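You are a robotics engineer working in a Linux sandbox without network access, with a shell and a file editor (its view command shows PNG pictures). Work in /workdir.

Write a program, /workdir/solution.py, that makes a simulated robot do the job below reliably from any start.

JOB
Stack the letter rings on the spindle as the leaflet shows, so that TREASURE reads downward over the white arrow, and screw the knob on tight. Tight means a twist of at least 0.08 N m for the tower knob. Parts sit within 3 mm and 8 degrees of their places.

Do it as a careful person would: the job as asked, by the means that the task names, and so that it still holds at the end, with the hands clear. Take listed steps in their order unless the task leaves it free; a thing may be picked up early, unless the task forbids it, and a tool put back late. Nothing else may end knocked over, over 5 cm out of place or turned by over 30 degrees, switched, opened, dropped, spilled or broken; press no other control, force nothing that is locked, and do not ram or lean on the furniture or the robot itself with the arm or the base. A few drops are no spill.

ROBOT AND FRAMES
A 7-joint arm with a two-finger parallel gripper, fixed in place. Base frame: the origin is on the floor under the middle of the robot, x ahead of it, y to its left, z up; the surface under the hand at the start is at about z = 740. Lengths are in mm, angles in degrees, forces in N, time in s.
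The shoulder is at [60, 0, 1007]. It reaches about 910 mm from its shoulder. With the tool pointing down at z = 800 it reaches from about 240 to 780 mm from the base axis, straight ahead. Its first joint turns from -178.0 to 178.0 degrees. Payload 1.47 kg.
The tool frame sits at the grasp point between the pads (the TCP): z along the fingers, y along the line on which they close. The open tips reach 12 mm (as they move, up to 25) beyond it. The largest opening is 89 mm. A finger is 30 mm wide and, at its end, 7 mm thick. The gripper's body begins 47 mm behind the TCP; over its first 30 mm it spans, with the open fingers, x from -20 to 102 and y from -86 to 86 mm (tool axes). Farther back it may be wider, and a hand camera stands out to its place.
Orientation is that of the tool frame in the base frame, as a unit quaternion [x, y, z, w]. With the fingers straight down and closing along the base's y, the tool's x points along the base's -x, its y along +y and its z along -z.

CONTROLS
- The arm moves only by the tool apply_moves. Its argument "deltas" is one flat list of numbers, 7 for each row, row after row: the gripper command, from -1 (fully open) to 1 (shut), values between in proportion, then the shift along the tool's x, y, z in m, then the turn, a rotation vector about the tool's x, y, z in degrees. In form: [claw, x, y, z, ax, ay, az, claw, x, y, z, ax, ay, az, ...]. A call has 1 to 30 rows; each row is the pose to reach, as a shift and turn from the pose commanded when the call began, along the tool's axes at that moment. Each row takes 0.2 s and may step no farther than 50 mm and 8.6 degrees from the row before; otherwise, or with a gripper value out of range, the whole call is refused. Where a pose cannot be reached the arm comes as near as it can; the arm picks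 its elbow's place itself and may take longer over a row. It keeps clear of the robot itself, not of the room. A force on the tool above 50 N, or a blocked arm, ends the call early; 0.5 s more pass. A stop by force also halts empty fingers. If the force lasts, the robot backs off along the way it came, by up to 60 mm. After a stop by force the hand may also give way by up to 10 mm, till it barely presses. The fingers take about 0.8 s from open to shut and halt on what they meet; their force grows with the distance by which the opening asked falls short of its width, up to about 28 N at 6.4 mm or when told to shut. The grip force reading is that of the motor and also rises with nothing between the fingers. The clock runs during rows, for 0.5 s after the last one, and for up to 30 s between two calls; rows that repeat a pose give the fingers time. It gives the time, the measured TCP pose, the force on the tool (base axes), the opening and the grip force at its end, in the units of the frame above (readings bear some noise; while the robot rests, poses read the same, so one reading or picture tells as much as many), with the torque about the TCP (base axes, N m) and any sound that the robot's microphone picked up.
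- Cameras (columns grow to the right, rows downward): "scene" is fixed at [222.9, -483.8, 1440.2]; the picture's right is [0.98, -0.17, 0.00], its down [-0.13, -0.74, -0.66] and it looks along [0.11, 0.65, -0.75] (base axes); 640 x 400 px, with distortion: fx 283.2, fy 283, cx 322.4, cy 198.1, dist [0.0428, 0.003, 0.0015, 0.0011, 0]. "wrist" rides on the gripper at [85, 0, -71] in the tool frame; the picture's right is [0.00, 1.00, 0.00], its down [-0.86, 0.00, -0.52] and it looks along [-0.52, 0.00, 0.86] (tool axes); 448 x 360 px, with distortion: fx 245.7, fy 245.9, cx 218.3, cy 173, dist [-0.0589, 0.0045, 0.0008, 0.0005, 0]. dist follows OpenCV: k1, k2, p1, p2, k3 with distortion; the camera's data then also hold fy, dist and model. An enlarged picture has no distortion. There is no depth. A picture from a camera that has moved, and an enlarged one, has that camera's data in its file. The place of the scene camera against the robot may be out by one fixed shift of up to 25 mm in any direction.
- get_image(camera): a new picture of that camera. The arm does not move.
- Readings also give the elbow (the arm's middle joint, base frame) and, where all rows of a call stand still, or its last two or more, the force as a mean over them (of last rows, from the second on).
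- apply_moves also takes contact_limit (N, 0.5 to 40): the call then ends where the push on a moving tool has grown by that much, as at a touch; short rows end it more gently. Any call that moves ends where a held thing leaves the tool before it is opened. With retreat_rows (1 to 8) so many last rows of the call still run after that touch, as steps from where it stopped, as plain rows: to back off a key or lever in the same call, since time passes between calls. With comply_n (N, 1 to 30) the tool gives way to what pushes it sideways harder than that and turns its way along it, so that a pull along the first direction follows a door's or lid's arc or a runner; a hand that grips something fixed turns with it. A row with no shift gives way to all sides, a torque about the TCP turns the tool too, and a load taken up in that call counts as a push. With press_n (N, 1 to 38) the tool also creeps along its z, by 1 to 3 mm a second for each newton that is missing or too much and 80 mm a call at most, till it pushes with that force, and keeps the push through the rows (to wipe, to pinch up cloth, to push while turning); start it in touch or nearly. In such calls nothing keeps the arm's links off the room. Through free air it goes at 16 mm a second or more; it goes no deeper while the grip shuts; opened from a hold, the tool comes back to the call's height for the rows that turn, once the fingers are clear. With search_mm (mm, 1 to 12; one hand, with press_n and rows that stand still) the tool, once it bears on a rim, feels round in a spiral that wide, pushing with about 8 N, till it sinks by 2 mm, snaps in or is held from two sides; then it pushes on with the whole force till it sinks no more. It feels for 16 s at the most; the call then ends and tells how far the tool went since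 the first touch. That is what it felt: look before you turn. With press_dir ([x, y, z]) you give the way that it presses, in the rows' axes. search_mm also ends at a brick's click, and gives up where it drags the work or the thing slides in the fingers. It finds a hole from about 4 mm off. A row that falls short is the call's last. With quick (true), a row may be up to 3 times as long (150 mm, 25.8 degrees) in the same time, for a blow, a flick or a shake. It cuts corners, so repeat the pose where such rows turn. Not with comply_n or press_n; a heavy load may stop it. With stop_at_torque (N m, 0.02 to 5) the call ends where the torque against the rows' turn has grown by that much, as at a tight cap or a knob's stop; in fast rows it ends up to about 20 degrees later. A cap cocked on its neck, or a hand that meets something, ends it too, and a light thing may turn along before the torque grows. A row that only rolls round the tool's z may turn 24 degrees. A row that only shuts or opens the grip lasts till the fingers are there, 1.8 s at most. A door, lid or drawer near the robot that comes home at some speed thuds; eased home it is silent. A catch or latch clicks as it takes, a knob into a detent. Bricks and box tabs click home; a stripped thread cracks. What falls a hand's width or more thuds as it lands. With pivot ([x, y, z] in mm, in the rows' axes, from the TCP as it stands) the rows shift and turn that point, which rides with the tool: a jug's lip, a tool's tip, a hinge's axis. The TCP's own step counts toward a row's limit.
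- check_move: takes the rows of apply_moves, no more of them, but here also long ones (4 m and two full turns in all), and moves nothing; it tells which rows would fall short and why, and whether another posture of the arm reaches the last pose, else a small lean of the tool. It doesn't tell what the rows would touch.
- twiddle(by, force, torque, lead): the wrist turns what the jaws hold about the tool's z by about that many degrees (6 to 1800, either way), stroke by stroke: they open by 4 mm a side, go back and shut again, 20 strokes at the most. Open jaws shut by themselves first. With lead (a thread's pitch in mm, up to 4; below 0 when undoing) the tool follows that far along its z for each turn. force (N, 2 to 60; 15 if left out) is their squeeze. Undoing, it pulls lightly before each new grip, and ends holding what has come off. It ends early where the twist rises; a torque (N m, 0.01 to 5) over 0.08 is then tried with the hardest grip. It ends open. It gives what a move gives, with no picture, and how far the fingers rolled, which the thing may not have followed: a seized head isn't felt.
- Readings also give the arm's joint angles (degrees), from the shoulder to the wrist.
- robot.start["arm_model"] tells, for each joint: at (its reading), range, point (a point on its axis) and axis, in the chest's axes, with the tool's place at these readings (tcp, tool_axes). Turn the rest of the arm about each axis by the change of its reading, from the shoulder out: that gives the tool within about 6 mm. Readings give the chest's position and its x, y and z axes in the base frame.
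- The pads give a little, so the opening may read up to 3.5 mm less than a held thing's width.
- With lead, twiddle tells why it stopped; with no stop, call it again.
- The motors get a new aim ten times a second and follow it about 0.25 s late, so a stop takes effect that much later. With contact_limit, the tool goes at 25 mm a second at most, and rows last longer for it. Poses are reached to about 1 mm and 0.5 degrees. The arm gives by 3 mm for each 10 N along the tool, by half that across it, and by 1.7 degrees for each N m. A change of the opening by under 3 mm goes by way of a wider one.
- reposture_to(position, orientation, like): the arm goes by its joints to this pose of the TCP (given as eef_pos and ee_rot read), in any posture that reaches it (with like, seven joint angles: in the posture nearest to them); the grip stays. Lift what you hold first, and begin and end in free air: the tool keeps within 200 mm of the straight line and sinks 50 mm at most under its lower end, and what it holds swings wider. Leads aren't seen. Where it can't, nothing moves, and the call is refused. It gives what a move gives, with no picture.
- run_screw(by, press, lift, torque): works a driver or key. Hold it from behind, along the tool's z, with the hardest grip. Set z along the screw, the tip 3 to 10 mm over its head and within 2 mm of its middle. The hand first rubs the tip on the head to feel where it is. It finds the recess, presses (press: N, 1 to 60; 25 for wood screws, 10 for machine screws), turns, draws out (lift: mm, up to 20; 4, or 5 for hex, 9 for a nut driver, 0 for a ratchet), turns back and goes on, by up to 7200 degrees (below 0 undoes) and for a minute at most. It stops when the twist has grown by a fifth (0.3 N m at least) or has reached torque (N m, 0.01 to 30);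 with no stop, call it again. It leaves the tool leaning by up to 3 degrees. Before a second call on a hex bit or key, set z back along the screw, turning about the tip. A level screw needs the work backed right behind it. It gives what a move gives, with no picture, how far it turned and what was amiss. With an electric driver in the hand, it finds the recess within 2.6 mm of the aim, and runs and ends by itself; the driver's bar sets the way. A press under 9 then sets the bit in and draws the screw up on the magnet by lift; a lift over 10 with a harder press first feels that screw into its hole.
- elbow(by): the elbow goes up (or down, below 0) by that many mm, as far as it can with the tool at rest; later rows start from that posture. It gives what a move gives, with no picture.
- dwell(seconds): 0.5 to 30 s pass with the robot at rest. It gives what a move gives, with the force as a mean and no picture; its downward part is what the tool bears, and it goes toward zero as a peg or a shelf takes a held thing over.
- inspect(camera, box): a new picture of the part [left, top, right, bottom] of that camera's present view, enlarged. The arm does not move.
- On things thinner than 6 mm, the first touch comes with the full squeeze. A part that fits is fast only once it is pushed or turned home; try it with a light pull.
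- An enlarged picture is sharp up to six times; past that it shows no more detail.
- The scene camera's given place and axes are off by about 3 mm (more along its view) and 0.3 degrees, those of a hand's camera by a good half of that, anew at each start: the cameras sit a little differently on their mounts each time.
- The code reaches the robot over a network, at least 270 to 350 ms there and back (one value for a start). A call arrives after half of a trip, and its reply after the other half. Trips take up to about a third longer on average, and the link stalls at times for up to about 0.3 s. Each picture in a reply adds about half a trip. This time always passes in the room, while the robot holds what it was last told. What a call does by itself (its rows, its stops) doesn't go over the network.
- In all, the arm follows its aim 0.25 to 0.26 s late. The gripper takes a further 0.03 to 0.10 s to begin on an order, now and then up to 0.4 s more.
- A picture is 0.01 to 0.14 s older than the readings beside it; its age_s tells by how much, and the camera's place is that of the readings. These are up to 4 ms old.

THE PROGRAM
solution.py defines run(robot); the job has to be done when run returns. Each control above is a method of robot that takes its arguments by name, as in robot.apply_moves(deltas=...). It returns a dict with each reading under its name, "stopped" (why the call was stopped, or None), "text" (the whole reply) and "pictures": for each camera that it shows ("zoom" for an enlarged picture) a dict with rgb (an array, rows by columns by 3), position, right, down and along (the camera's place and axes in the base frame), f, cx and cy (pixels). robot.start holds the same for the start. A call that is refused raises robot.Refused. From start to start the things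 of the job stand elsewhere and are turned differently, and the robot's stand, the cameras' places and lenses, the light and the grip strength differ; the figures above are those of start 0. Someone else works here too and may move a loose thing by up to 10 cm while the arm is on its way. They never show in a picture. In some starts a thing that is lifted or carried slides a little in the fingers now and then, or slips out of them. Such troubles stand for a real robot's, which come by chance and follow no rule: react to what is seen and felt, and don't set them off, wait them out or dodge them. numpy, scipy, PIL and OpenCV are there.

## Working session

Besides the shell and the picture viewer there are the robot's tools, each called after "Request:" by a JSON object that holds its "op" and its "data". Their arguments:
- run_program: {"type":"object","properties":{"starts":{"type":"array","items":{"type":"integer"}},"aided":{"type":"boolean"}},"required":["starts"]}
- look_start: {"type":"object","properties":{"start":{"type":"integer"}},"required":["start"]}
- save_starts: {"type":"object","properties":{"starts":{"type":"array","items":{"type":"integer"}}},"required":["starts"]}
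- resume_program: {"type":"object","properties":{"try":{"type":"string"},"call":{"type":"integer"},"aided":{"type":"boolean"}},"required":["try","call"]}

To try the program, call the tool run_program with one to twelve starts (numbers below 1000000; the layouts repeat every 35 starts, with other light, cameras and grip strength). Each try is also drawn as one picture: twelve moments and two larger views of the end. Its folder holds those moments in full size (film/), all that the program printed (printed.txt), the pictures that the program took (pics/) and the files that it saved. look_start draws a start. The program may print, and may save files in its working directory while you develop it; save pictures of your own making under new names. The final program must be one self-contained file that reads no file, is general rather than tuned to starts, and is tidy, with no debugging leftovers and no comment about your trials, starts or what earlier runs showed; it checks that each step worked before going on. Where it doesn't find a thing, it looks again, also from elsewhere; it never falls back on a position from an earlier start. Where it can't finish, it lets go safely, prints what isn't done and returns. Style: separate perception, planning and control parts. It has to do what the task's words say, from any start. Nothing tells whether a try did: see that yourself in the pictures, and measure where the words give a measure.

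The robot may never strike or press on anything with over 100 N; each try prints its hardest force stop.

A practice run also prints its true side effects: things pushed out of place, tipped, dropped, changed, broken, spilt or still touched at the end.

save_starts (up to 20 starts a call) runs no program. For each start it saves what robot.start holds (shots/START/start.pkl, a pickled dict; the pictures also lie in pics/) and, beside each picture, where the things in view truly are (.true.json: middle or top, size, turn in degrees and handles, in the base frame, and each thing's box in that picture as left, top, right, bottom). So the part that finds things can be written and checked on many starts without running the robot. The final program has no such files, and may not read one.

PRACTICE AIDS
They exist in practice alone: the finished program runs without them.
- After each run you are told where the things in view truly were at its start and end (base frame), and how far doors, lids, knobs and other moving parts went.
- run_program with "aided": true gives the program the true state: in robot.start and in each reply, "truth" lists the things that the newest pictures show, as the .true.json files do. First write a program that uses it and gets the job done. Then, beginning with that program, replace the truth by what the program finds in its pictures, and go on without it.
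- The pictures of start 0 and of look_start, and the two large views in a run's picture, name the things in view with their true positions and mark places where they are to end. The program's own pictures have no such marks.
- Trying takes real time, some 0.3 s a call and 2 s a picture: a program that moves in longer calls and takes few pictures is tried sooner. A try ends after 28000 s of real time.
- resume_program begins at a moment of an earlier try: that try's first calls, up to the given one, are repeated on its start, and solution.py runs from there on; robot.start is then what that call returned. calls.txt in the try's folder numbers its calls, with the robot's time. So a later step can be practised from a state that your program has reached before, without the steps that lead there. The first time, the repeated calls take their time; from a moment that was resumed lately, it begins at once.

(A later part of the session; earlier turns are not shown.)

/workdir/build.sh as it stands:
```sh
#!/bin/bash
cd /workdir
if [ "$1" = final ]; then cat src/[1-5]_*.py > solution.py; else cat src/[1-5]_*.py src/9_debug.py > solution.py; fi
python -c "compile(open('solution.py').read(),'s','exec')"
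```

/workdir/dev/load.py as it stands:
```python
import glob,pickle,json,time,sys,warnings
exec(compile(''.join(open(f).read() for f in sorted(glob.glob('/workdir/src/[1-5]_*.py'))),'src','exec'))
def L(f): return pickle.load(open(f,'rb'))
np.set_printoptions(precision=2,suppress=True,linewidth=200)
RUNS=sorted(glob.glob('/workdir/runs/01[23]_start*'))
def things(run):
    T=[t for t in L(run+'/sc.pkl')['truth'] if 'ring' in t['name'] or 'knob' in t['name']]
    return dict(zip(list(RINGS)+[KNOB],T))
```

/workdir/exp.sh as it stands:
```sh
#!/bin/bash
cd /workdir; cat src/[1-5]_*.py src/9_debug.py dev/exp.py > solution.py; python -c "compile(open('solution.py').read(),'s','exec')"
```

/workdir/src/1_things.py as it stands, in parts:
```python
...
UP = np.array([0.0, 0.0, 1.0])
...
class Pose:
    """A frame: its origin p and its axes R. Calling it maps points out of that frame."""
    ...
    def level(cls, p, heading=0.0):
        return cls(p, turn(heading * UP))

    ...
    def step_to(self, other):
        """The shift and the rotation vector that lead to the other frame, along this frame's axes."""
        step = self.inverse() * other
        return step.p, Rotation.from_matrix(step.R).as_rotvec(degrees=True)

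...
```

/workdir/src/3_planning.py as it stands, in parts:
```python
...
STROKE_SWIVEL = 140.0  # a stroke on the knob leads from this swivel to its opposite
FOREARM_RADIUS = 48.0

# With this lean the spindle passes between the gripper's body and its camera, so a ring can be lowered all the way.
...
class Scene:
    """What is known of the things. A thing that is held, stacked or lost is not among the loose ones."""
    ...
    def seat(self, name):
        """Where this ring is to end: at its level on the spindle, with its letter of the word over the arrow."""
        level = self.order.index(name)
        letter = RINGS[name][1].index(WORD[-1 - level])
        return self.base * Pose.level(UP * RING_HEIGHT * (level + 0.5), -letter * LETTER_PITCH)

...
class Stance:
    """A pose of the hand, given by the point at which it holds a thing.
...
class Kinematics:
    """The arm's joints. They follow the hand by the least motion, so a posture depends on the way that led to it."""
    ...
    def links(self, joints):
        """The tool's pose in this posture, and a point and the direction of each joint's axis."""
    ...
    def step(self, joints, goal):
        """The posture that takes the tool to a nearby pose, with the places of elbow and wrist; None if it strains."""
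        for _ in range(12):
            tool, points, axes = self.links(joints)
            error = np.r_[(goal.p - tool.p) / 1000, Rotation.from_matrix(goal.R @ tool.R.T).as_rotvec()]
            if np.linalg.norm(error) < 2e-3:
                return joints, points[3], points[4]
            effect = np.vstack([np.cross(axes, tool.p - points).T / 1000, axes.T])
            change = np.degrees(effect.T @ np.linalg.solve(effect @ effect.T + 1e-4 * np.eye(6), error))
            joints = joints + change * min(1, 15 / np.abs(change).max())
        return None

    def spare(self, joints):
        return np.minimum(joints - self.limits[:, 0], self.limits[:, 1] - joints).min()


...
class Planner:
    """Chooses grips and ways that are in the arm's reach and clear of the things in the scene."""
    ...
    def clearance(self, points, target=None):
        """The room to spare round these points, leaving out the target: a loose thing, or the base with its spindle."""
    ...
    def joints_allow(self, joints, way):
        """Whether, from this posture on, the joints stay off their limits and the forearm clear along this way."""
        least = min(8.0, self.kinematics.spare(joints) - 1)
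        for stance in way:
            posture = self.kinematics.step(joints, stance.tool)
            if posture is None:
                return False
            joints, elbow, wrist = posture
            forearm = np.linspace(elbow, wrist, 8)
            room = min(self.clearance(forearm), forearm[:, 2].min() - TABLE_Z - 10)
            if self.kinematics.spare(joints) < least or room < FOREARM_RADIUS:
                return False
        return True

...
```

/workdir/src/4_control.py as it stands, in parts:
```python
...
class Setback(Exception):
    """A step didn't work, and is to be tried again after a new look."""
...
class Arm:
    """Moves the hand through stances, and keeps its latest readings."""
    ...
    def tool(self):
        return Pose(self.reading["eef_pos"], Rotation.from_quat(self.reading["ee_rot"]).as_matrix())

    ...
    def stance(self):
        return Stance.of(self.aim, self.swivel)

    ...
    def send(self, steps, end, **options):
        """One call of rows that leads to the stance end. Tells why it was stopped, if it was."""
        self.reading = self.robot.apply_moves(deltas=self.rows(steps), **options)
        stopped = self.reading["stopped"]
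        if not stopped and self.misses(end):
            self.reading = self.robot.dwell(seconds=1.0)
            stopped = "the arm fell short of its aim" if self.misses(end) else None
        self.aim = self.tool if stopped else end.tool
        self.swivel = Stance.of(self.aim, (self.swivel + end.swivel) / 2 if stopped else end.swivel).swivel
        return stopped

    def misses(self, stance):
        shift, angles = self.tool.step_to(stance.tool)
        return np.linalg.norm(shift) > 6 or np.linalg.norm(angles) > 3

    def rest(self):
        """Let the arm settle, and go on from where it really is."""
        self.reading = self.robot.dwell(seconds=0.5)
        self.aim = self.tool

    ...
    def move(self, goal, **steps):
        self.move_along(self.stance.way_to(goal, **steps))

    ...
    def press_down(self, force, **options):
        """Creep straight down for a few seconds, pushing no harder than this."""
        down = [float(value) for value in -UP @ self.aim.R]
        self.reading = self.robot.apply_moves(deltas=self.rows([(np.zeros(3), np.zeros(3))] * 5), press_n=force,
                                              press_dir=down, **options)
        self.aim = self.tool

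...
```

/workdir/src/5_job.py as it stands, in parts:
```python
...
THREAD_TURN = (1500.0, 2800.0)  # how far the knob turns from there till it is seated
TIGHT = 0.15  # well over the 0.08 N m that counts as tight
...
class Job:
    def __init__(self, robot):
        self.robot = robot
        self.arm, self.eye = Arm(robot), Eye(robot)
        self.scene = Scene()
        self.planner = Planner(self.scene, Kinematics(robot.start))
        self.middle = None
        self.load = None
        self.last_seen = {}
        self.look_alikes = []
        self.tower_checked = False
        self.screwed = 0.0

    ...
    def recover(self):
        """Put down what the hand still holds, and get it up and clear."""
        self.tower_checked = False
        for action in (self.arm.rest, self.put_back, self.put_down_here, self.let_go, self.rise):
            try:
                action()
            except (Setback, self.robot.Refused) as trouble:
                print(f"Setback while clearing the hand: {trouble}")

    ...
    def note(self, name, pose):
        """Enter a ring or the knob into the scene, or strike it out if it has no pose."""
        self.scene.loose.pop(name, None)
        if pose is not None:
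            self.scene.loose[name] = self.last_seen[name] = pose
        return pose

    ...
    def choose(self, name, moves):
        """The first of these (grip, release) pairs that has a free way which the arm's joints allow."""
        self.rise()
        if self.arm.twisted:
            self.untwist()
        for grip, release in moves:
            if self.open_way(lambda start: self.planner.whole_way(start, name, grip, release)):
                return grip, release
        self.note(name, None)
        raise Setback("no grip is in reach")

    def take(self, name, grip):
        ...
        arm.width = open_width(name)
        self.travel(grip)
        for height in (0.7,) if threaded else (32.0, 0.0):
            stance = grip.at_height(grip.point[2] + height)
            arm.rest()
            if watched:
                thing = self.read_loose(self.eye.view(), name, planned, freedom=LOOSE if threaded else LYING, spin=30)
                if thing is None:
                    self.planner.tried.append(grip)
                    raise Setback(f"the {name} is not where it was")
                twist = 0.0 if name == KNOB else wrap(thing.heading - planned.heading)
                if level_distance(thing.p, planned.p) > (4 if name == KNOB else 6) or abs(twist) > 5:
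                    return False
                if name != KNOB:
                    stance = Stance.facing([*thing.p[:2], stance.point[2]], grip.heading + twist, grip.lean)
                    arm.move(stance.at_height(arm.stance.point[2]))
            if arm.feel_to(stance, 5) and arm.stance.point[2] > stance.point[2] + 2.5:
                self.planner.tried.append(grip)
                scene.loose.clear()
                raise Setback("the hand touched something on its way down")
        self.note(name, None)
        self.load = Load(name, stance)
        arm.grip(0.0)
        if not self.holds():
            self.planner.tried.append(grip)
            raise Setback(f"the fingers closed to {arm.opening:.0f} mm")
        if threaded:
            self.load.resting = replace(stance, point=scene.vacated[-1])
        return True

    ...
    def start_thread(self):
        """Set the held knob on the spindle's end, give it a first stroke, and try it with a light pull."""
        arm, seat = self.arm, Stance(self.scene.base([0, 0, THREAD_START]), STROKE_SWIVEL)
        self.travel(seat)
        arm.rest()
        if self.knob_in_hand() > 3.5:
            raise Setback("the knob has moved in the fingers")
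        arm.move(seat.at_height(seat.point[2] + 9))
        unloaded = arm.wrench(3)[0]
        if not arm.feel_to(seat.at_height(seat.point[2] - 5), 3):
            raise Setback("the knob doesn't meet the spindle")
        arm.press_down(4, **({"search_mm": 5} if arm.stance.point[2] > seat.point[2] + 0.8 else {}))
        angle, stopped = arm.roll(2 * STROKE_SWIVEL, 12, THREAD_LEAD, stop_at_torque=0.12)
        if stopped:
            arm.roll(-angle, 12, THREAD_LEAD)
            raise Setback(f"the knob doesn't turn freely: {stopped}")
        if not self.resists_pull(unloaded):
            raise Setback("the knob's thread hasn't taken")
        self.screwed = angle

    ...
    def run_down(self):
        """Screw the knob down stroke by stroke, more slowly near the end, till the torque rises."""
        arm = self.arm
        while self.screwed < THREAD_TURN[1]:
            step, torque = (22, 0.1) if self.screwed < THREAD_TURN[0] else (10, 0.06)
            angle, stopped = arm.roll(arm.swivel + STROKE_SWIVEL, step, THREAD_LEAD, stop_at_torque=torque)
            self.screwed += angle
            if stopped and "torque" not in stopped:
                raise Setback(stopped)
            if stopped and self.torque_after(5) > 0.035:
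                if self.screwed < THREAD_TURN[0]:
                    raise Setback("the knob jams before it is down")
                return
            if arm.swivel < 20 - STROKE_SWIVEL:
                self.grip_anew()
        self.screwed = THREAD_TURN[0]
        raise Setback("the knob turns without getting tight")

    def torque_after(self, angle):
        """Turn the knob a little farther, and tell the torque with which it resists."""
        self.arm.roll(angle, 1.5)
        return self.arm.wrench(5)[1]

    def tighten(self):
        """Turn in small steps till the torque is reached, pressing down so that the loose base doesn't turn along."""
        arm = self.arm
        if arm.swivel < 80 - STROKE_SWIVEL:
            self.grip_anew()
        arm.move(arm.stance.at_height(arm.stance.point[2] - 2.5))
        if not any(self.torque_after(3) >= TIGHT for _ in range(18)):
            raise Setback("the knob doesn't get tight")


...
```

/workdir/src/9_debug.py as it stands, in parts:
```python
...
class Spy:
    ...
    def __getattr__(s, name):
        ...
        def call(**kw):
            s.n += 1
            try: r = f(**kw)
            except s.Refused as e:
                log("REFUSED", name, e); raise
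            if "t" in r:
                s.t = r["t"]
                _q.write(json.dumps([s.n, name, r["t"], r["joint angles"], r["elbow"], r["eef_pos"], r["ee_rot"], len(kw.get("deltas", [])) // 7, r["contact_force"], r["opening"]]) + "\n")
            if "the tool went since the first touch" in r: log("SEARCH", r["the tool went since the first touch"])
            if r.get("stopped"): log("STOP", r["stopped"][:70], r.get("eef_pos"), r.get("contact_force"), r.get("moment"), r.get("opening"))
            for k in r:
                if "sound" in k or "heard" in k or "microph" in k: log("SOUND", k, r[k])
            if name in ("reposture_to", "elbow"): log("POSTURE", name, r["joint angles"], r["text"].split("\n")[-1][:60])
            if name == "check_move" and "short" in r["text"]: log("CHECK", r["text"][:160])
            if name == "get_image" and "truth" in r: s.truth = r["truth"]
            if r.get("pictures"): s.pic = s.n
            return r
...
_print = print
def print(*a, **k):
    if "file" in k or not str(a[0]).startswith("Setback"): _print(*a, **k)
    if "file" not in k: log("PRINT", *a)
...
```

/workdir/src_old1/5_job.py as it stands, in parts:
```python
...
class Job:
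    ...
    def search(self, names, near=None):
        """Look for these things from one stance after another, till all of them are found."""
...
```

View /workdir/runs/023_start19/film.png

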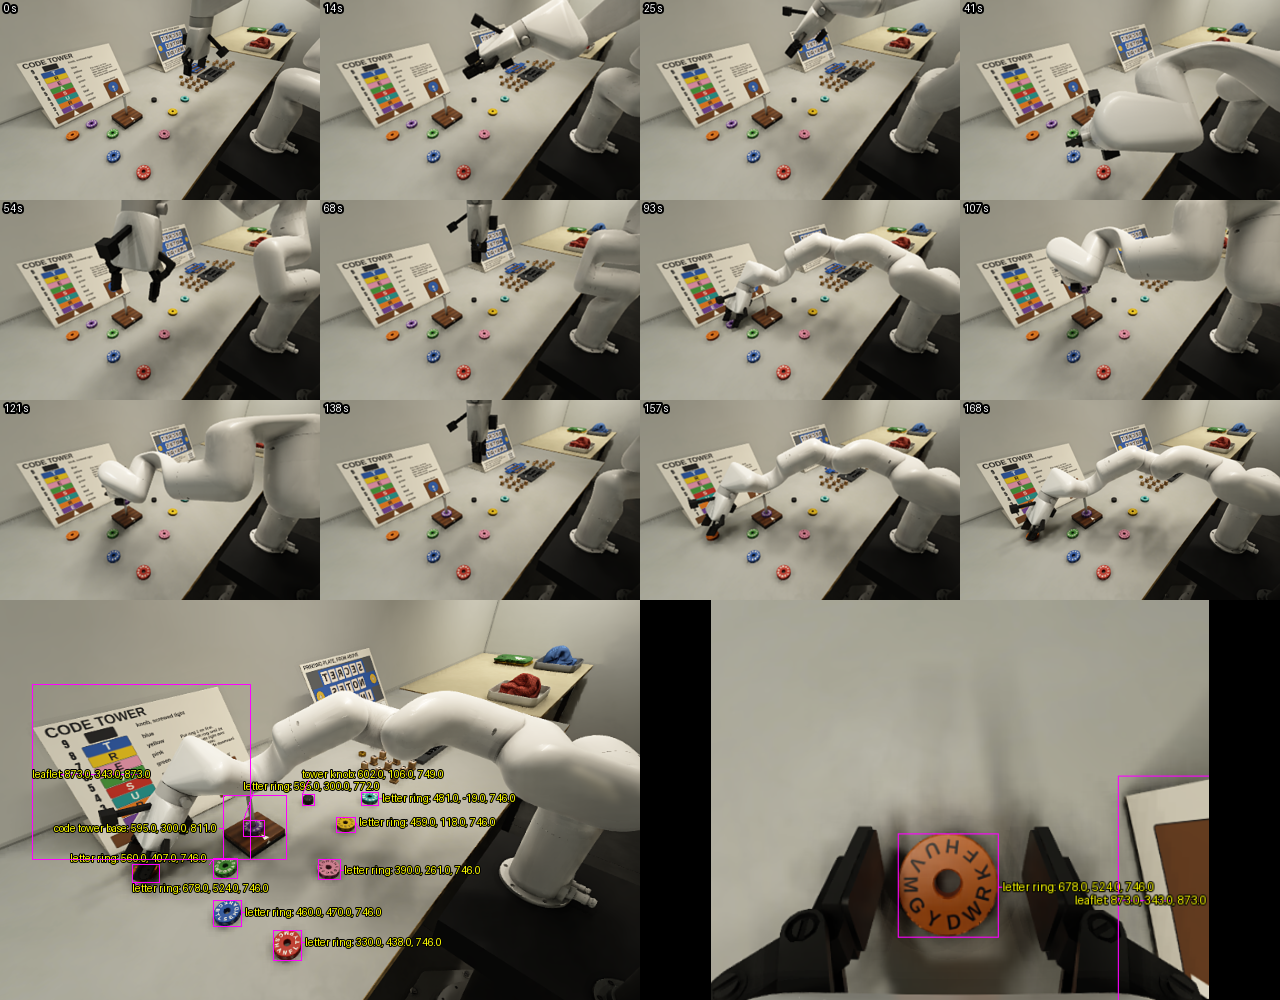

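```bash
cd /workdir && python - <<'EOF'
def sub(p,a,b,n=1):
    s=open(p).read(); assert s.count(a)==n,(p,a,s.count(a)); open(p,'w').write(s.replace(a,b))
P='src/3_planning.py'
sub(P,"FOREARM_RADIUS = 48.0\n","FOREARM_LENGTH, FOREARM_RADIUS = 330.0, 50.0\nFOREARM_BULGE = 65.0  # toward the wrist, the forearm swings out to one side by this much\n")
sub(P,'''        """The posture that takes the tool to a nearby pose, with the places of elbow and wrist; None if it strains."""''','''        """The posture that takes the tool to a nearby pose; None if it strains."""''')
sub(P,"                return joints, points[3], points[4]\n","                return joints\n")
sub(P,'''    def spare(self, joints):''','''    def forearm(self, joints):
        """The middles of balls that cover the elbow and the forearm."""
        _, points, axes = self.links(joints)
        core = np.linspace(points[4], points[4] - FOREARM_LENGTH * axes[4], 9)
        elbow = np.linspace(points[3] - FOREARM_RADIUS * axes[3], points[3] + FOREARM_RADIUS * axes[3], 3)
        return np.vstack([core, core[:5] - FOREARM_BULGE * axes[5], elbow])

    def spare(self, joints):''')
sub(P,'''            posture = self.kinematics.step(joints, stance.tool)
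            if posture is None:
                return False
            joints, elbow, wrist = posture
            forearm = np.linspace(elbow, wrist, 8)
''','''            joints = self.kinematics.step(joints, stance.tool)
            if joints is None:
                return False
            forearm = self.kinematics.forearm(joints)
''')
C='src/4_control.py'
sub(C,'''        stopped = self.reading["stopped"]
        if not stopped and self.misses(end):''','''        stopped = "the arm leant on something" if "leant on" in self.reading["text"] else self.reading["stopped"]
        if not stopped and self.misses(end):''')
J='src/5_job.py'
sub(J,'''                    self.planner.tried.append(grip)
                    raise Setback(f"the {name} is not''','''                    raise Setback(f"the {name} is not''')
sub(J,'''                self.planner.tried.append(grip)
                scene.loose.clear()''','''                scene.loose.clear()''')
sub(J,'''            self.planner.tried.append(grip)
            raise Setback(f"the fingers''','''            raise Setback(f"the fingers''')
sub(J,'''                return grip, release
        self.note(name, None)''','''                self.last_grip = grip
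                return grip, release
        self.note(name, None)''')
sub(J,'''        self.load = None
        self.last_seen = {}''','''        self.load = None
        self.last_grip = None
        self.last_seen = {}''')
sub(J,'''        """Put down what the hand still holds, and get it up and clear."""
        self.tower_checked = False
''','''        """Put down what the hand still holds, get it up and clear, and prefer another grip from now on."""
        if self.last_grip:
            self.planner.tried.append(self.last_grip)
        self.last_grip, self.tower_checked = None, False
''')
sub(J,'''            if stopped and self.torque_after(5) > 0.035:
                if self.screwed < THREAD_TURN[0]:
                    raise Setback("the knob jams before it is down")
                return
''','''            if stopped and self.screwed > THREAD_TURN[0]:
                return
            if stopped and self.torque_after(5) > 0.06:
                raise Setback("the knob jams before it is down")
''')
sub(J,"self.torque_after(3) >= TIGHT for _ in range(18)","self.torque_after(2) >= TIGHT for _ in range(28)")
sub('src/9_debug.py','''            if name in ("reposture_to"''','''            if "leant" in r.get("text", ""): log("STOP LEANT", [l for l in r["text"].split("\\n") if "leant" in l])
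            if name in ("reposture_to"''')
EOF
cat > dev/t_arm.py <<'EOF'
exec(open('dev/load.py').read())
import re
kin=Kinematics(L('shots/0/start.pkl'))
for run in sorted(glob.glob(sys.argv[1])):
    log=open(run+'/log.txt').read()
    m=re.search(r'read_base -> \(P\[\s*([-\d.]+)\s+([-\d.]+)',log)
    l=re.search(r'read_leaflet -> \(P\[\s*([-\d.]+)\s+([-\d.]+).*?h([-\d.]+)',log)
    if not m or not l: continue
    sc=Scene(); sc.base=Pose([float(m[1]),float(m[2]),765]); sc.leaflet=Pose.level([float(l[1]),float(l[2]),740],float(l[3])); pl=Planner(sc,kin)
    R=[]
    for ln in open(run+'/q.txt'):
        r=json.loads(ln); f=kin.forearm(np.array(r[3])); top=sc.base.p+UP*117
        R.append((round(pl.clearance(f)-FOREARM_RADIUS),round(np.linalg.norm(f-top,axis=1).min()-FOREARM_RADIUS),round(f[:,2].min()-740-FOREARM_RADIUS),r[0]))
    print(run[-12:],sorted(R)[:2],min(x[2] for x in R))
EOF
python dev/t_arm.py 'runs/02[12]_start*'
```

```text
s/021_start0 [(2, 20, 153, 175), (3, 20, 154, 176)] 124
s/021_start1 [(170, 252, 321, 34), (197, 286, 323, 31)] 321
/021_start11 [(25, 66, 166, 288), (25, 66, 166, 289)] 105
/021_start13 [(165, 246, 281, 35), (184, 286, 282, 32)] 281
/021_start15 [(28, 71, 138, 78), (28, 71, 138, 79)] 105
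s/021_start2 [(150, 247, 301, 33), (156, 210, 307, 30)] 301
s/021_start3 [(75, 107, 102, 102), (76, 107, 103, 103)] 102
s/021_start4 [(163, 223, 301, 19), (230, 291, 381, 25)] 283
s/021_start6 [(171, 262, 322, 29), (232, 335, 383, 23)] 322
s/021_start7 [(203, 294, 321, 30), (228, 348, 338, 18)] 321
s/021_start8 [(26, 44, 177, 290), (26, 44, 177, 291)] 146
s/021_start9 [(174, 282, 325, 17), (230, 359, 381, 23)] 321
s/022_start1 [(88, 113, 117, 213), (88, 113, 117, 214)] 117
/022_start13 [(3, 33, 154, 356), (3, 33, 154, 357)] 106
/022_start19 [(-34, -24, 117, 87), (-34, -24, 117, 89)] 117
s/022_start2 [(28, 74, 174, 290), (28, 74, 175, 291)] 127
s/022_start4 [(14, 40, 141, 84), (14, 41, 142, 85)] 104
s/022_start6 [(73, 96, 224, 314), (73, 96, 224, 315)] 120
s/022_start7 [(-14, 18, 136, 279), (-13, 18, 136, 275)] 104
s/022_start9 [(13, 52, 164, 46), (13, 52, 164, 47)] 117
```

```bash
cd /workdir && time python dev/t_plan.py 2>&1 | cut -c1-260; awk -F'[[ ]' '$2>=312 && $2<=402' runs/022_start7/log.txt | grep -v "wrench\|read_fallen\|POSTURE" | cut -c1-150
```

```text
start12 #0 l40 57>115 lo2 | SHIFT orange l20 | #0 l40 60>-95 lo4 | #0 l40 -23>25 lo6 | #1 l40 106>25 lo8 | #0 l40 -46>-35 lo2 | #0 l20 19>-5 lo3 | #0 l0 26>55 lo3 | #0 l20 25>-5 lo2 | knob 0 40.0 -25 749.0000000000001 5 16.8
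_start1 #1 l40 -99>-10 lo14 | #0 l40 42>50 lo2 | #0 l40 81>-70 lo5 | #0 l40 39>-100 lo0 | #0 l40 -56>50 lo7 | #0 l40 -5>50 lo8 | #0 l0 -93>80 lo19 | #0 l40 -62>80 lo4 | knob 0 0.0 -3 891.0 3 9.9
start15 #2 l40 -104>24 lo0 | #0 l40 -21>54 lo3 | #0 l40 93>-66 lo12 | #0 l40 -53>84 lo1 | #0 l40 -48>24 lo5 | #0 l30 -77>54 lo2 | #0 l40 -3>24 lo7 | #1 l30 57>-36 lo12 | knob 0 0.0 7 891.0 2 10.7
start17 #1 l40 -4>96 lo0 | #2 l40 -71>36 lo7 | #0 l40 -41>96 lo17 | #0 l40 -80>36 lo9 | #0 l30 62>-54 lo16 | #0 l30 31>66 lo0 | #0 l40 68>-54 lo8 | #0 l30 -49>66 lo3 | knob 0 0.0 1 891.0 5 10.6
start19 #0 l40 59>-74 lo1 | #8 l40 -18>-90 lo9 SHORT-74 | #0 l40 -64>-44 lo9 | #1 l40 -106>76 lo12 | #0 l0 36>16 lo0 | #0 l0 -18>16 lo3 | #1 l30 -92>76 lo18 | #0 l40 -54>76 lo6 | knob 0 0.0 4 891.0 3 12.4
start30 #0 l40 -70>24 lo2 | #0 l40 -63>-66 lo1 | #1 l40 90>24 lo5 | #0 l40 -8>24 lo5 | #0 l0 130>-6 lo0 | #0 l20 -86>84 lo12 | #0 l0 76>-96 lo5 | #0 l40 -23>-6 lo3 | knob 0 0.0 4 891.0 2 7.6
_start8 #0 l40 79>-70 lo0 | #0 l40 -68>50 lo9 | #1 l40 85>-10 lo9 | #0 l40 -19>-100 lo7 | #0 l40 -60>50 lo6 | #0 l20 33>-40 lo3 | #0 l30 -5>20 lo7 | #0 l20 57>-40 lo7 | knob 0 0.0 34 891.0 0 9.8
_start9 #0 l40 41>90 lo1 SHORT46 | #0 l40 -23>-74 lo4 | #0 l40 33>-14 lo2 | #0 l40 -15>90 lo5 SHORT46 | #0 l40 -41>16 lo2 | #1 l30 82>-74 lo13 | #0 l20 -56>-14 lo6 | #0 l20 -50>-74 lo1 | knob 0 0.0 0 891.0 6 7.0
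[315 t582 w782] read_knob P[523.4 160.1 749. ] h0.0 t0.0 -> P[523.9 160.1 749. ] h0.0 t0.0 TRUE [523.0, 160.0, 749.0] h116 t0
[319 t590 w788] read_knob P[523.4 160.1 749. ] h0.0 t0.0 -> P[523.9 160.2 749. ] h0.0 t0.0 TRUE [523.0, 160.0, 749.0] h116 t0
[321 t596 w791] holds -> True 
[321 t596 w791] take knob -> True 
[324 t599 w798] read_ring blue -> P[595.8 299.5 862.5] h179.5 t0.0 TRUE [595.0, 300.0, 863.0] h-180 t0
[330 t610 w812] read_knob P[595.3 298.6 904.9] h0.0 t0.0 -> P[599.8 298.  904.9] h0.0 t0.0 TRUE [597.0, 298.0, 907.0] h-105 t0
[330 t610 w812] knob_in_hand -> 4.496 
[330 t610 w812] PRINT Setback while trying to screw the knob on: the knob has moved in the fingers
[331 t613 w814] holds -> True 
[339 t634 w836] read_base -> (P[595.7 300.2 765. ] h179.9 t0.0, False) [([595.0, 300.0, 811.0], -180.0)]
[340 t634 w838] read_ring blue -> P[596.1 299.7 863.4] h179.6 t0.7 TRUE [595.0, 300.0, 863.0] h-180 t0
[340 t634 w838] stack_rings 8 -> True 
[343 t640 w843] read_knob P[522.5 162.5 749. ] h0.0 t0.0 -> P[523.2 158.8 749. ] h0.0 t0.0 TRUE [522.0, 159.0, 749.0] h115 t0
[352 t652 w855] read_knob P[523.4 158.9 749. ] h0.0 t0.0 -> P[523.3 159.2 749. ] h0.0 t0.0 TRUE [522.0, 159.0, 749.0] h115 t0
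[352 t652 w855] examine knob [523.17 158.79 749.  ] -> True 
[352 t652 w856] choose -> (S[523.3 159.2 749. ] s11 l0, S[595.7 300.2 891. ] s0 l0) 
[356 t659 w861] read_knob P[523.3 159.2 749. ] h0.0 t0.0 -> P[523.8 159.1 749. ] h0.0 t0.0 TRUE [522.0, 159.0, 749.0] h115 t0
[360 t668 w867] read_knob P[523.3 159.2 749. ] h0.0 t0.0 -> P[523.6 159.3 749. ] h0.0 t0.0 TRUE [522.0, 159.0, 749.0] h115 t0
[362 t673 w871] holds -> True 
[362 t673 w871] take knob -> True 
[365 t677 w877] read_ring blue -> P[595.8 299.5 862.5] h179.5 t0.0 TRUE [595.0, 300.0, 863.0] h-180 t0
[371 t688 w891] read_knob P[596.6 299.  907.2] h0.0 t0.0 -> P[597.  299.3 907.2] h0.0 t0.0 TRUE [597.0, 299.0, 907.0] h-106 t0
[371 t688 w891] knob_in_hand -> 0.504 
[376 t696 w903] STOP stopped in row 2: the force on the tool changed by as much as was aske [595.1, 299.9, 907.2] [-1.8, -1.1, -3.1] [-0.03, -0.01, 0.
[377 t698 w915] press {} [595.2 299.9 888.7] -> [596.6 300.9 891.2] [-0.5, 0.9, 2.9]
[378 t704 w957] roll 280.000 -> (280.000, None) 
[399 t733 w1124] resists_pull -0.067 -> False 
[399 t733 w1124] PRINT Setback while trying to screw the knob on: the knob's thread hasn't taken
[400 t735 w1125] holds -> True 
real	1m56.102s
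user	1m46.263s
sys	0m8.152s
```

```bash
cd /workdir && python - <<'EOF'
import json,glob,numpy as np
for ln in open('runs/022_start7/q.txt'):
    r=json.loads(ln)
    if 325<=r[0]<=332 or 366<=r[0]<=386: print(r[0],r[1][:5],r[2],r[5],r[7],r[8],[round(x) for x in r[3]])
for run in sorted(glob.glob('runs/02[12]_start*')):
    R=[json.loads(l) for l in open(run+'/q.txt')]
    if len(R)<100: continue
    d1=[np.linalg.norm(np.subtract(a[5],b[5])) for a,b in zip(R,R[1:]) if b[1]=='dwell' and a[1]=='apply_moves']
    d2=[np.linalg.norm(np.subtract(a[5],b[5])) for a,b in zip(R,R[1:]) if b[1]=='dwell' and a[1]=='dwell']
    print(run[-11:],np.round(np.percentile(d1,[50,90,100]),1),np.round(np.percentile(d2,[50,90,100]),1))
EOF
```

```text
325 apply 601.9 [596.4, 301.9, 926.5] 4 [0.8, -0.3, 0.6] [57, 36, -39, 81, 23, 71, -13]
326 dwell 603.3 [596.4, 301.8, 926.5] 0 [0.3, 0.5, -0.9] [57, 36, -39, 82, 23, 71, -13]
327 apply 608.9 [595.3, 298.6, 923.4] 23 [1.0, -0.1, 0.1] [40, 31, -14, 83, 8, 67, -144]
328 dwell 610.2 [595.4, 298.6, 923.4] 0 [0.5, 0.2, 0.9] [40, 31, -14, 83, 8, 67, -144]
331 dwell 612.7 [595.4, 298.6, 923.4] 0 [0.2, 0.8, 0.9] [40, 31, -14, 83, 8, 67, -144]
332 apply 618.2 [524.6, 159.3, 925.3] 23 [0.2, -0.1, -0.4] [57, 8, -39, 116, 6, 58, -16]
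366 apply 679.5 [595.3, 301.3, 925.7] 4 [0.0, 0.6, -0.3] [37, 30, -10, 83, 6, 67, -3]
367 dwell 680.9 [595.2, 301.4, 925.7] 0 [-0.4, -0.2, 0.4] [37, 30, -10, 83, 6, 67, -3]
368 apply 686.5 [596.7, 299.2, 925.6] 23 [0.0, 0.0, 0.3] [20, 31, 12, 82, -7, 68, -136]
369 dwell 687.8 [596.6, 299.1, 925.7] 0 [0.3, 0.4, 1.2] [20, 31, 12, 82, -7, 68, -136]
372 apply 690.4 [595.3, 299.2, 915.4] 3 [-0.4, 0.3, -0.6] [20, 31, 13, 84, -7, 66, -136]
373 dwell 691.7 [595.3, 299.2, 915.4] 0 [0.4, 0.3, 0.2] [20, 31, 13, 84, -7, 66, -136]
374 dwell 693.1 [595.3, 299.2, 915.4] 0 [0.4, 0.3, 0.5] [20, 31, 13, 84, -7, 66, -136]
375 dwell 694.5 [595.3, 299.2, 915.4] 0 [-1.0, -0.1, -0.9] [20, 31, 13, 84, -7, 66, -136]
376 apply 696.0 [595.1, 299.9, 907.2] 3 [-1.8, -1.1, -3.1] [20, 32, 13, 84, -7, 65, -136]
377 apply 697.9 [596.5, 300.8, 909.7] 5 [-0.5, 0.9, 2.9] [20, 32, 13, 84, -7, 65, -136]
378 apply 703.8 [597.3, 300.9, 909.6] 25 [0.1, 0.0, 4.8] [55, 36, -35, 83, 21, 68, 128]
379 apply 705.2 [597.0, 300.5, 909.6] 3 [0.4, 1.1, 4.3] [55, 36, -35, 83, 21, 68, 128]
380 dwell 706.6 [596.9, 300.4, 909.6] 0 [0.9, 0.7, 4.2] [55, 36, -35, 83, 21, 68, 128]
381 dwell 707.9 [596.9, 300.4, 909.6] 0 [0.6, 0.6, 3.2] [55, 36, -35, 83, 21, 68, 128]
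382 apply 709.4 [596.7, 300.3, 909.7] 3 [0.1, 1.3, 2.1] [55, 36, -35, 83, 21, 68, 128]
383 dwell 710.9 [596.7, 300.3, 909.7] 0 [0.8, 1.3, 2.4] [55, 36, -35, 83, 21, 68, 128]
384 dwell 712.2 [596.7, 300.3, 909.7] 0 [0.3, 0.0, 2.0] [55, 36, -35, 83, 21, 68, 128]
385 apply 713.7 [596.7, 300.2, 909.7] 3 [-0.5, 0.3, 3.1] [55, 36, -35, 83, 21, 68, 128]
386 dwell 715.0 [596.7, 300.2, 909.7] 0 [0.6, 0.2, 3.0] [55, 36, -35, 83, 21, 68, 128]
/021_start0 [0.1 0.3 0.6] [0.  0.  0.1]
021_start11 [0.1 0.2 0.5] [0.  0.1 0.1]
021_start15 [0.1 0.3 0.4] [0.  0.1 0.1]
/021_start3 [0.1 0.2 0.3] [0.  0.1 0.1]
/021_start8 [0.1 0.3 0.4] [0.  0.1 0.1]
/022_start1 [0.1 0.3 1.9] [0.  0.  0.1]
022_start13 [0.1 0.3 4. ] [0.  0.  0.1]
022_start19 [0.2 0.4 0.8] [0.  0.1 0.1]
/022_start2 [0.1 0.3 4.5] [0.  0.1 0.1]
/022_start4 [0.1 0.3 0.3] [0.  0.1 0.1]
/022_start6 [0.1 0.3 0.5] [0.  0.1 0.1]
/022_start7 [0.1 0.2 1.5] [0.  0.1 0.1]
/022_start9 [0.2 0.2 0.4] [0.  0.1 0.1]
```

```bash
cd /workdir && cat > dev/exp.py <<'EOF'

def run(robot):
    global SPY
    SPY = Spy(robot)
    arm = Arm(SPY); arm.swivel = 140; arm.width = 64; arm.rest()
    s0 = arm.stance; rng = np.random.default_rng(1)
    for k in range(6):
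        goal = Stance(s0.point + [*rng.uniform(-40, 40, 2), rng.uniform(10, 50)], rng.uniform(-100, 100), 0)
        errs = []
        for i in range(4):
            arm.move(goal); arm.rest(); sh, an = arm.tool.step_to(goal.tool)
            errs.append(f"{np.round(arm.stance.point - goal.point, 1)} {np.linalg.norm(an):.1f}")
        _print(" | ".join(errs))
EOF
./exp.sh
```

```text
(no output)
```

Request:
{"op": "resume_program", "data": {"try": "022_start7", "call": 36, "aided": true}}

```text
start 7: the program ran to its end; ended at 147 s after 49 calls; force stops 0; side effects: none; picture: runs/024_start7/film.png
truly, at the start (base frame, mm): letter ring middle [667.0, 120.0, 746.0], turned -153.0 degrees; letter ring middle [519.0, 509.0, 746.0], turned -173.0 degrees; letter ring middle [461.0, -9.0, 746.0], turned -139.0 degrees; letter ring middle [635.0, 424.0, 746.0], turned -23.0 degrees; letter ring middle [720.0, 271.0, 746.0], turned 150.0 degrees; letter ring middle [540.0, 427.0, 746.0], turned -15.0 degrees; letter ring middle [435.0, 280.0, 746.0], turned 45.0 degrees; letter ring middle [632.0, 528.0, 746.0], turned 21.0 degrees; tower knob middle [523.0, 160.0, 749.0], turned -154.0 degrees; type block middle [480.0, -149.0, 756.0], turned -86.0 degrees; type block middle [536.0, -149.0, 756.0], turned -90.0 degrees; type block middle [480.0, -202.0, 756.0], turned -86.0 degrees; type block middle [536.0, -202.0, 756.0], turned -89.0 degrees; type block middle [592.0, -149.0, 756.0], turned -88.0 degrees; type block middle [480.0, -255.0, 756.0], turned -93.0 degrees; type block middle [592.0, -202.0, 756.0], turned -98.0 degrees
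truly, at the end (base frame, mm): letter ring middle [667.0, 120.0, 746.0], turned -153.0 degrees; letter ring middle [519.0, 509.0, 746.0], turned -173.0 degrees; letter ring middle [461.0, -9.0, 746.0], turned -139.0 degrees; letter ring middle [635.0, 424.0, 746.0], turned -23.0 degrees; letter ring middle [720.0, 271.0, 746.0], turned 150.0 degrees; letter ring middle [540.0, 427.0, 746.0], turned -15.0 degrees; letter ring middle [435.0, 280.0, 746.0], turned 45.0 degrees; letter ring middle [632.0, 528.0, 746.0], turned 21.0 degrees; tower knob middle [523.0, 160.0, 749.0], turned -154.0 degrees; code tower base middle [595.0, 300.0, 811.0], turned -90.0 degrees; leaflet middle [878.0, 293.0, 873.0], turned -90.0 degrees; type block middle [592.0, -149.0, 756.0], turned -88.0 degrees; type block middle [536.0, -149.0, 756.0], turned -90.0 degrees; type block middle [592.0, -202.0, 756.0], turned -98.0 degrees; type block middle [480.0, -149.0, 756.0], turned -86.0 degrees; thumb nut middle [660.0, -230.0, 746.0], turned -90.0 degrees
[0.1 0.1 0.9] 0.3 | [ 0.1 -0.1 -0.1] 0.4 | [-0.3  1.5  0. ] 0.4 | [-0.1 -0.8  0. ] 0.5
[-0.  -0.4  0. ] 0.2 | [-0.6 -0.3  0.3] 0.4 | [-0.   0.5  0.2] 0.4 | [ 0.   0.3 -0.7] 0.5
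[-0.9  0.2  0.2] 0.5 | [ 0.5  0.3 -0.7] 0.3 | [0.2 0.2 0.3] 0.3 | [ 0.8 -0.8 -0.5] 0.3
[ 1.5  0.5 -2.3] 0.3 | [-0.4  0.6  0.9] 0.2 | [-1.  -0.1  0.9] 0.2 | [ 0.2 -0.5  0.1] 0.4
[-2.   1.1  0.9] 0.3 | [ 0.9  0.  -0.7] 0.3 | [-0.  -0.5  0.2] 0.3 | [0.7 0.1 0.2] 0.3
[-0.3 -0.5 -1. ] 0.4 | [-0.5 -0.3  0.2] 0.3 | [-0.  -0.1  0.4] 0.3 | [-0.1  0.5 -0.1] 0.5
```

```bash
cd /workdir && python - <<'EOF'
def sub(p,a,b,n=1):
    s=open(p).read(); assert s.count(a)==n,(p,a,s.count(a)); open(p,'w').write(s.replace(a,b))
J='src/5_job.py'
sub(J,'''        arm.press_down(4, **({"search_mm": 5} if arm.stance.point[2] > seat.point[2] + 0.8 else {}))
''','''        arm.press_down(4)
        if arm.stance.point[2] > seat.point[2] + 0.5:
            arm.press_down(4, search_mm=5)
''')
EOF
./build.sh
```

```text
(no output)
```

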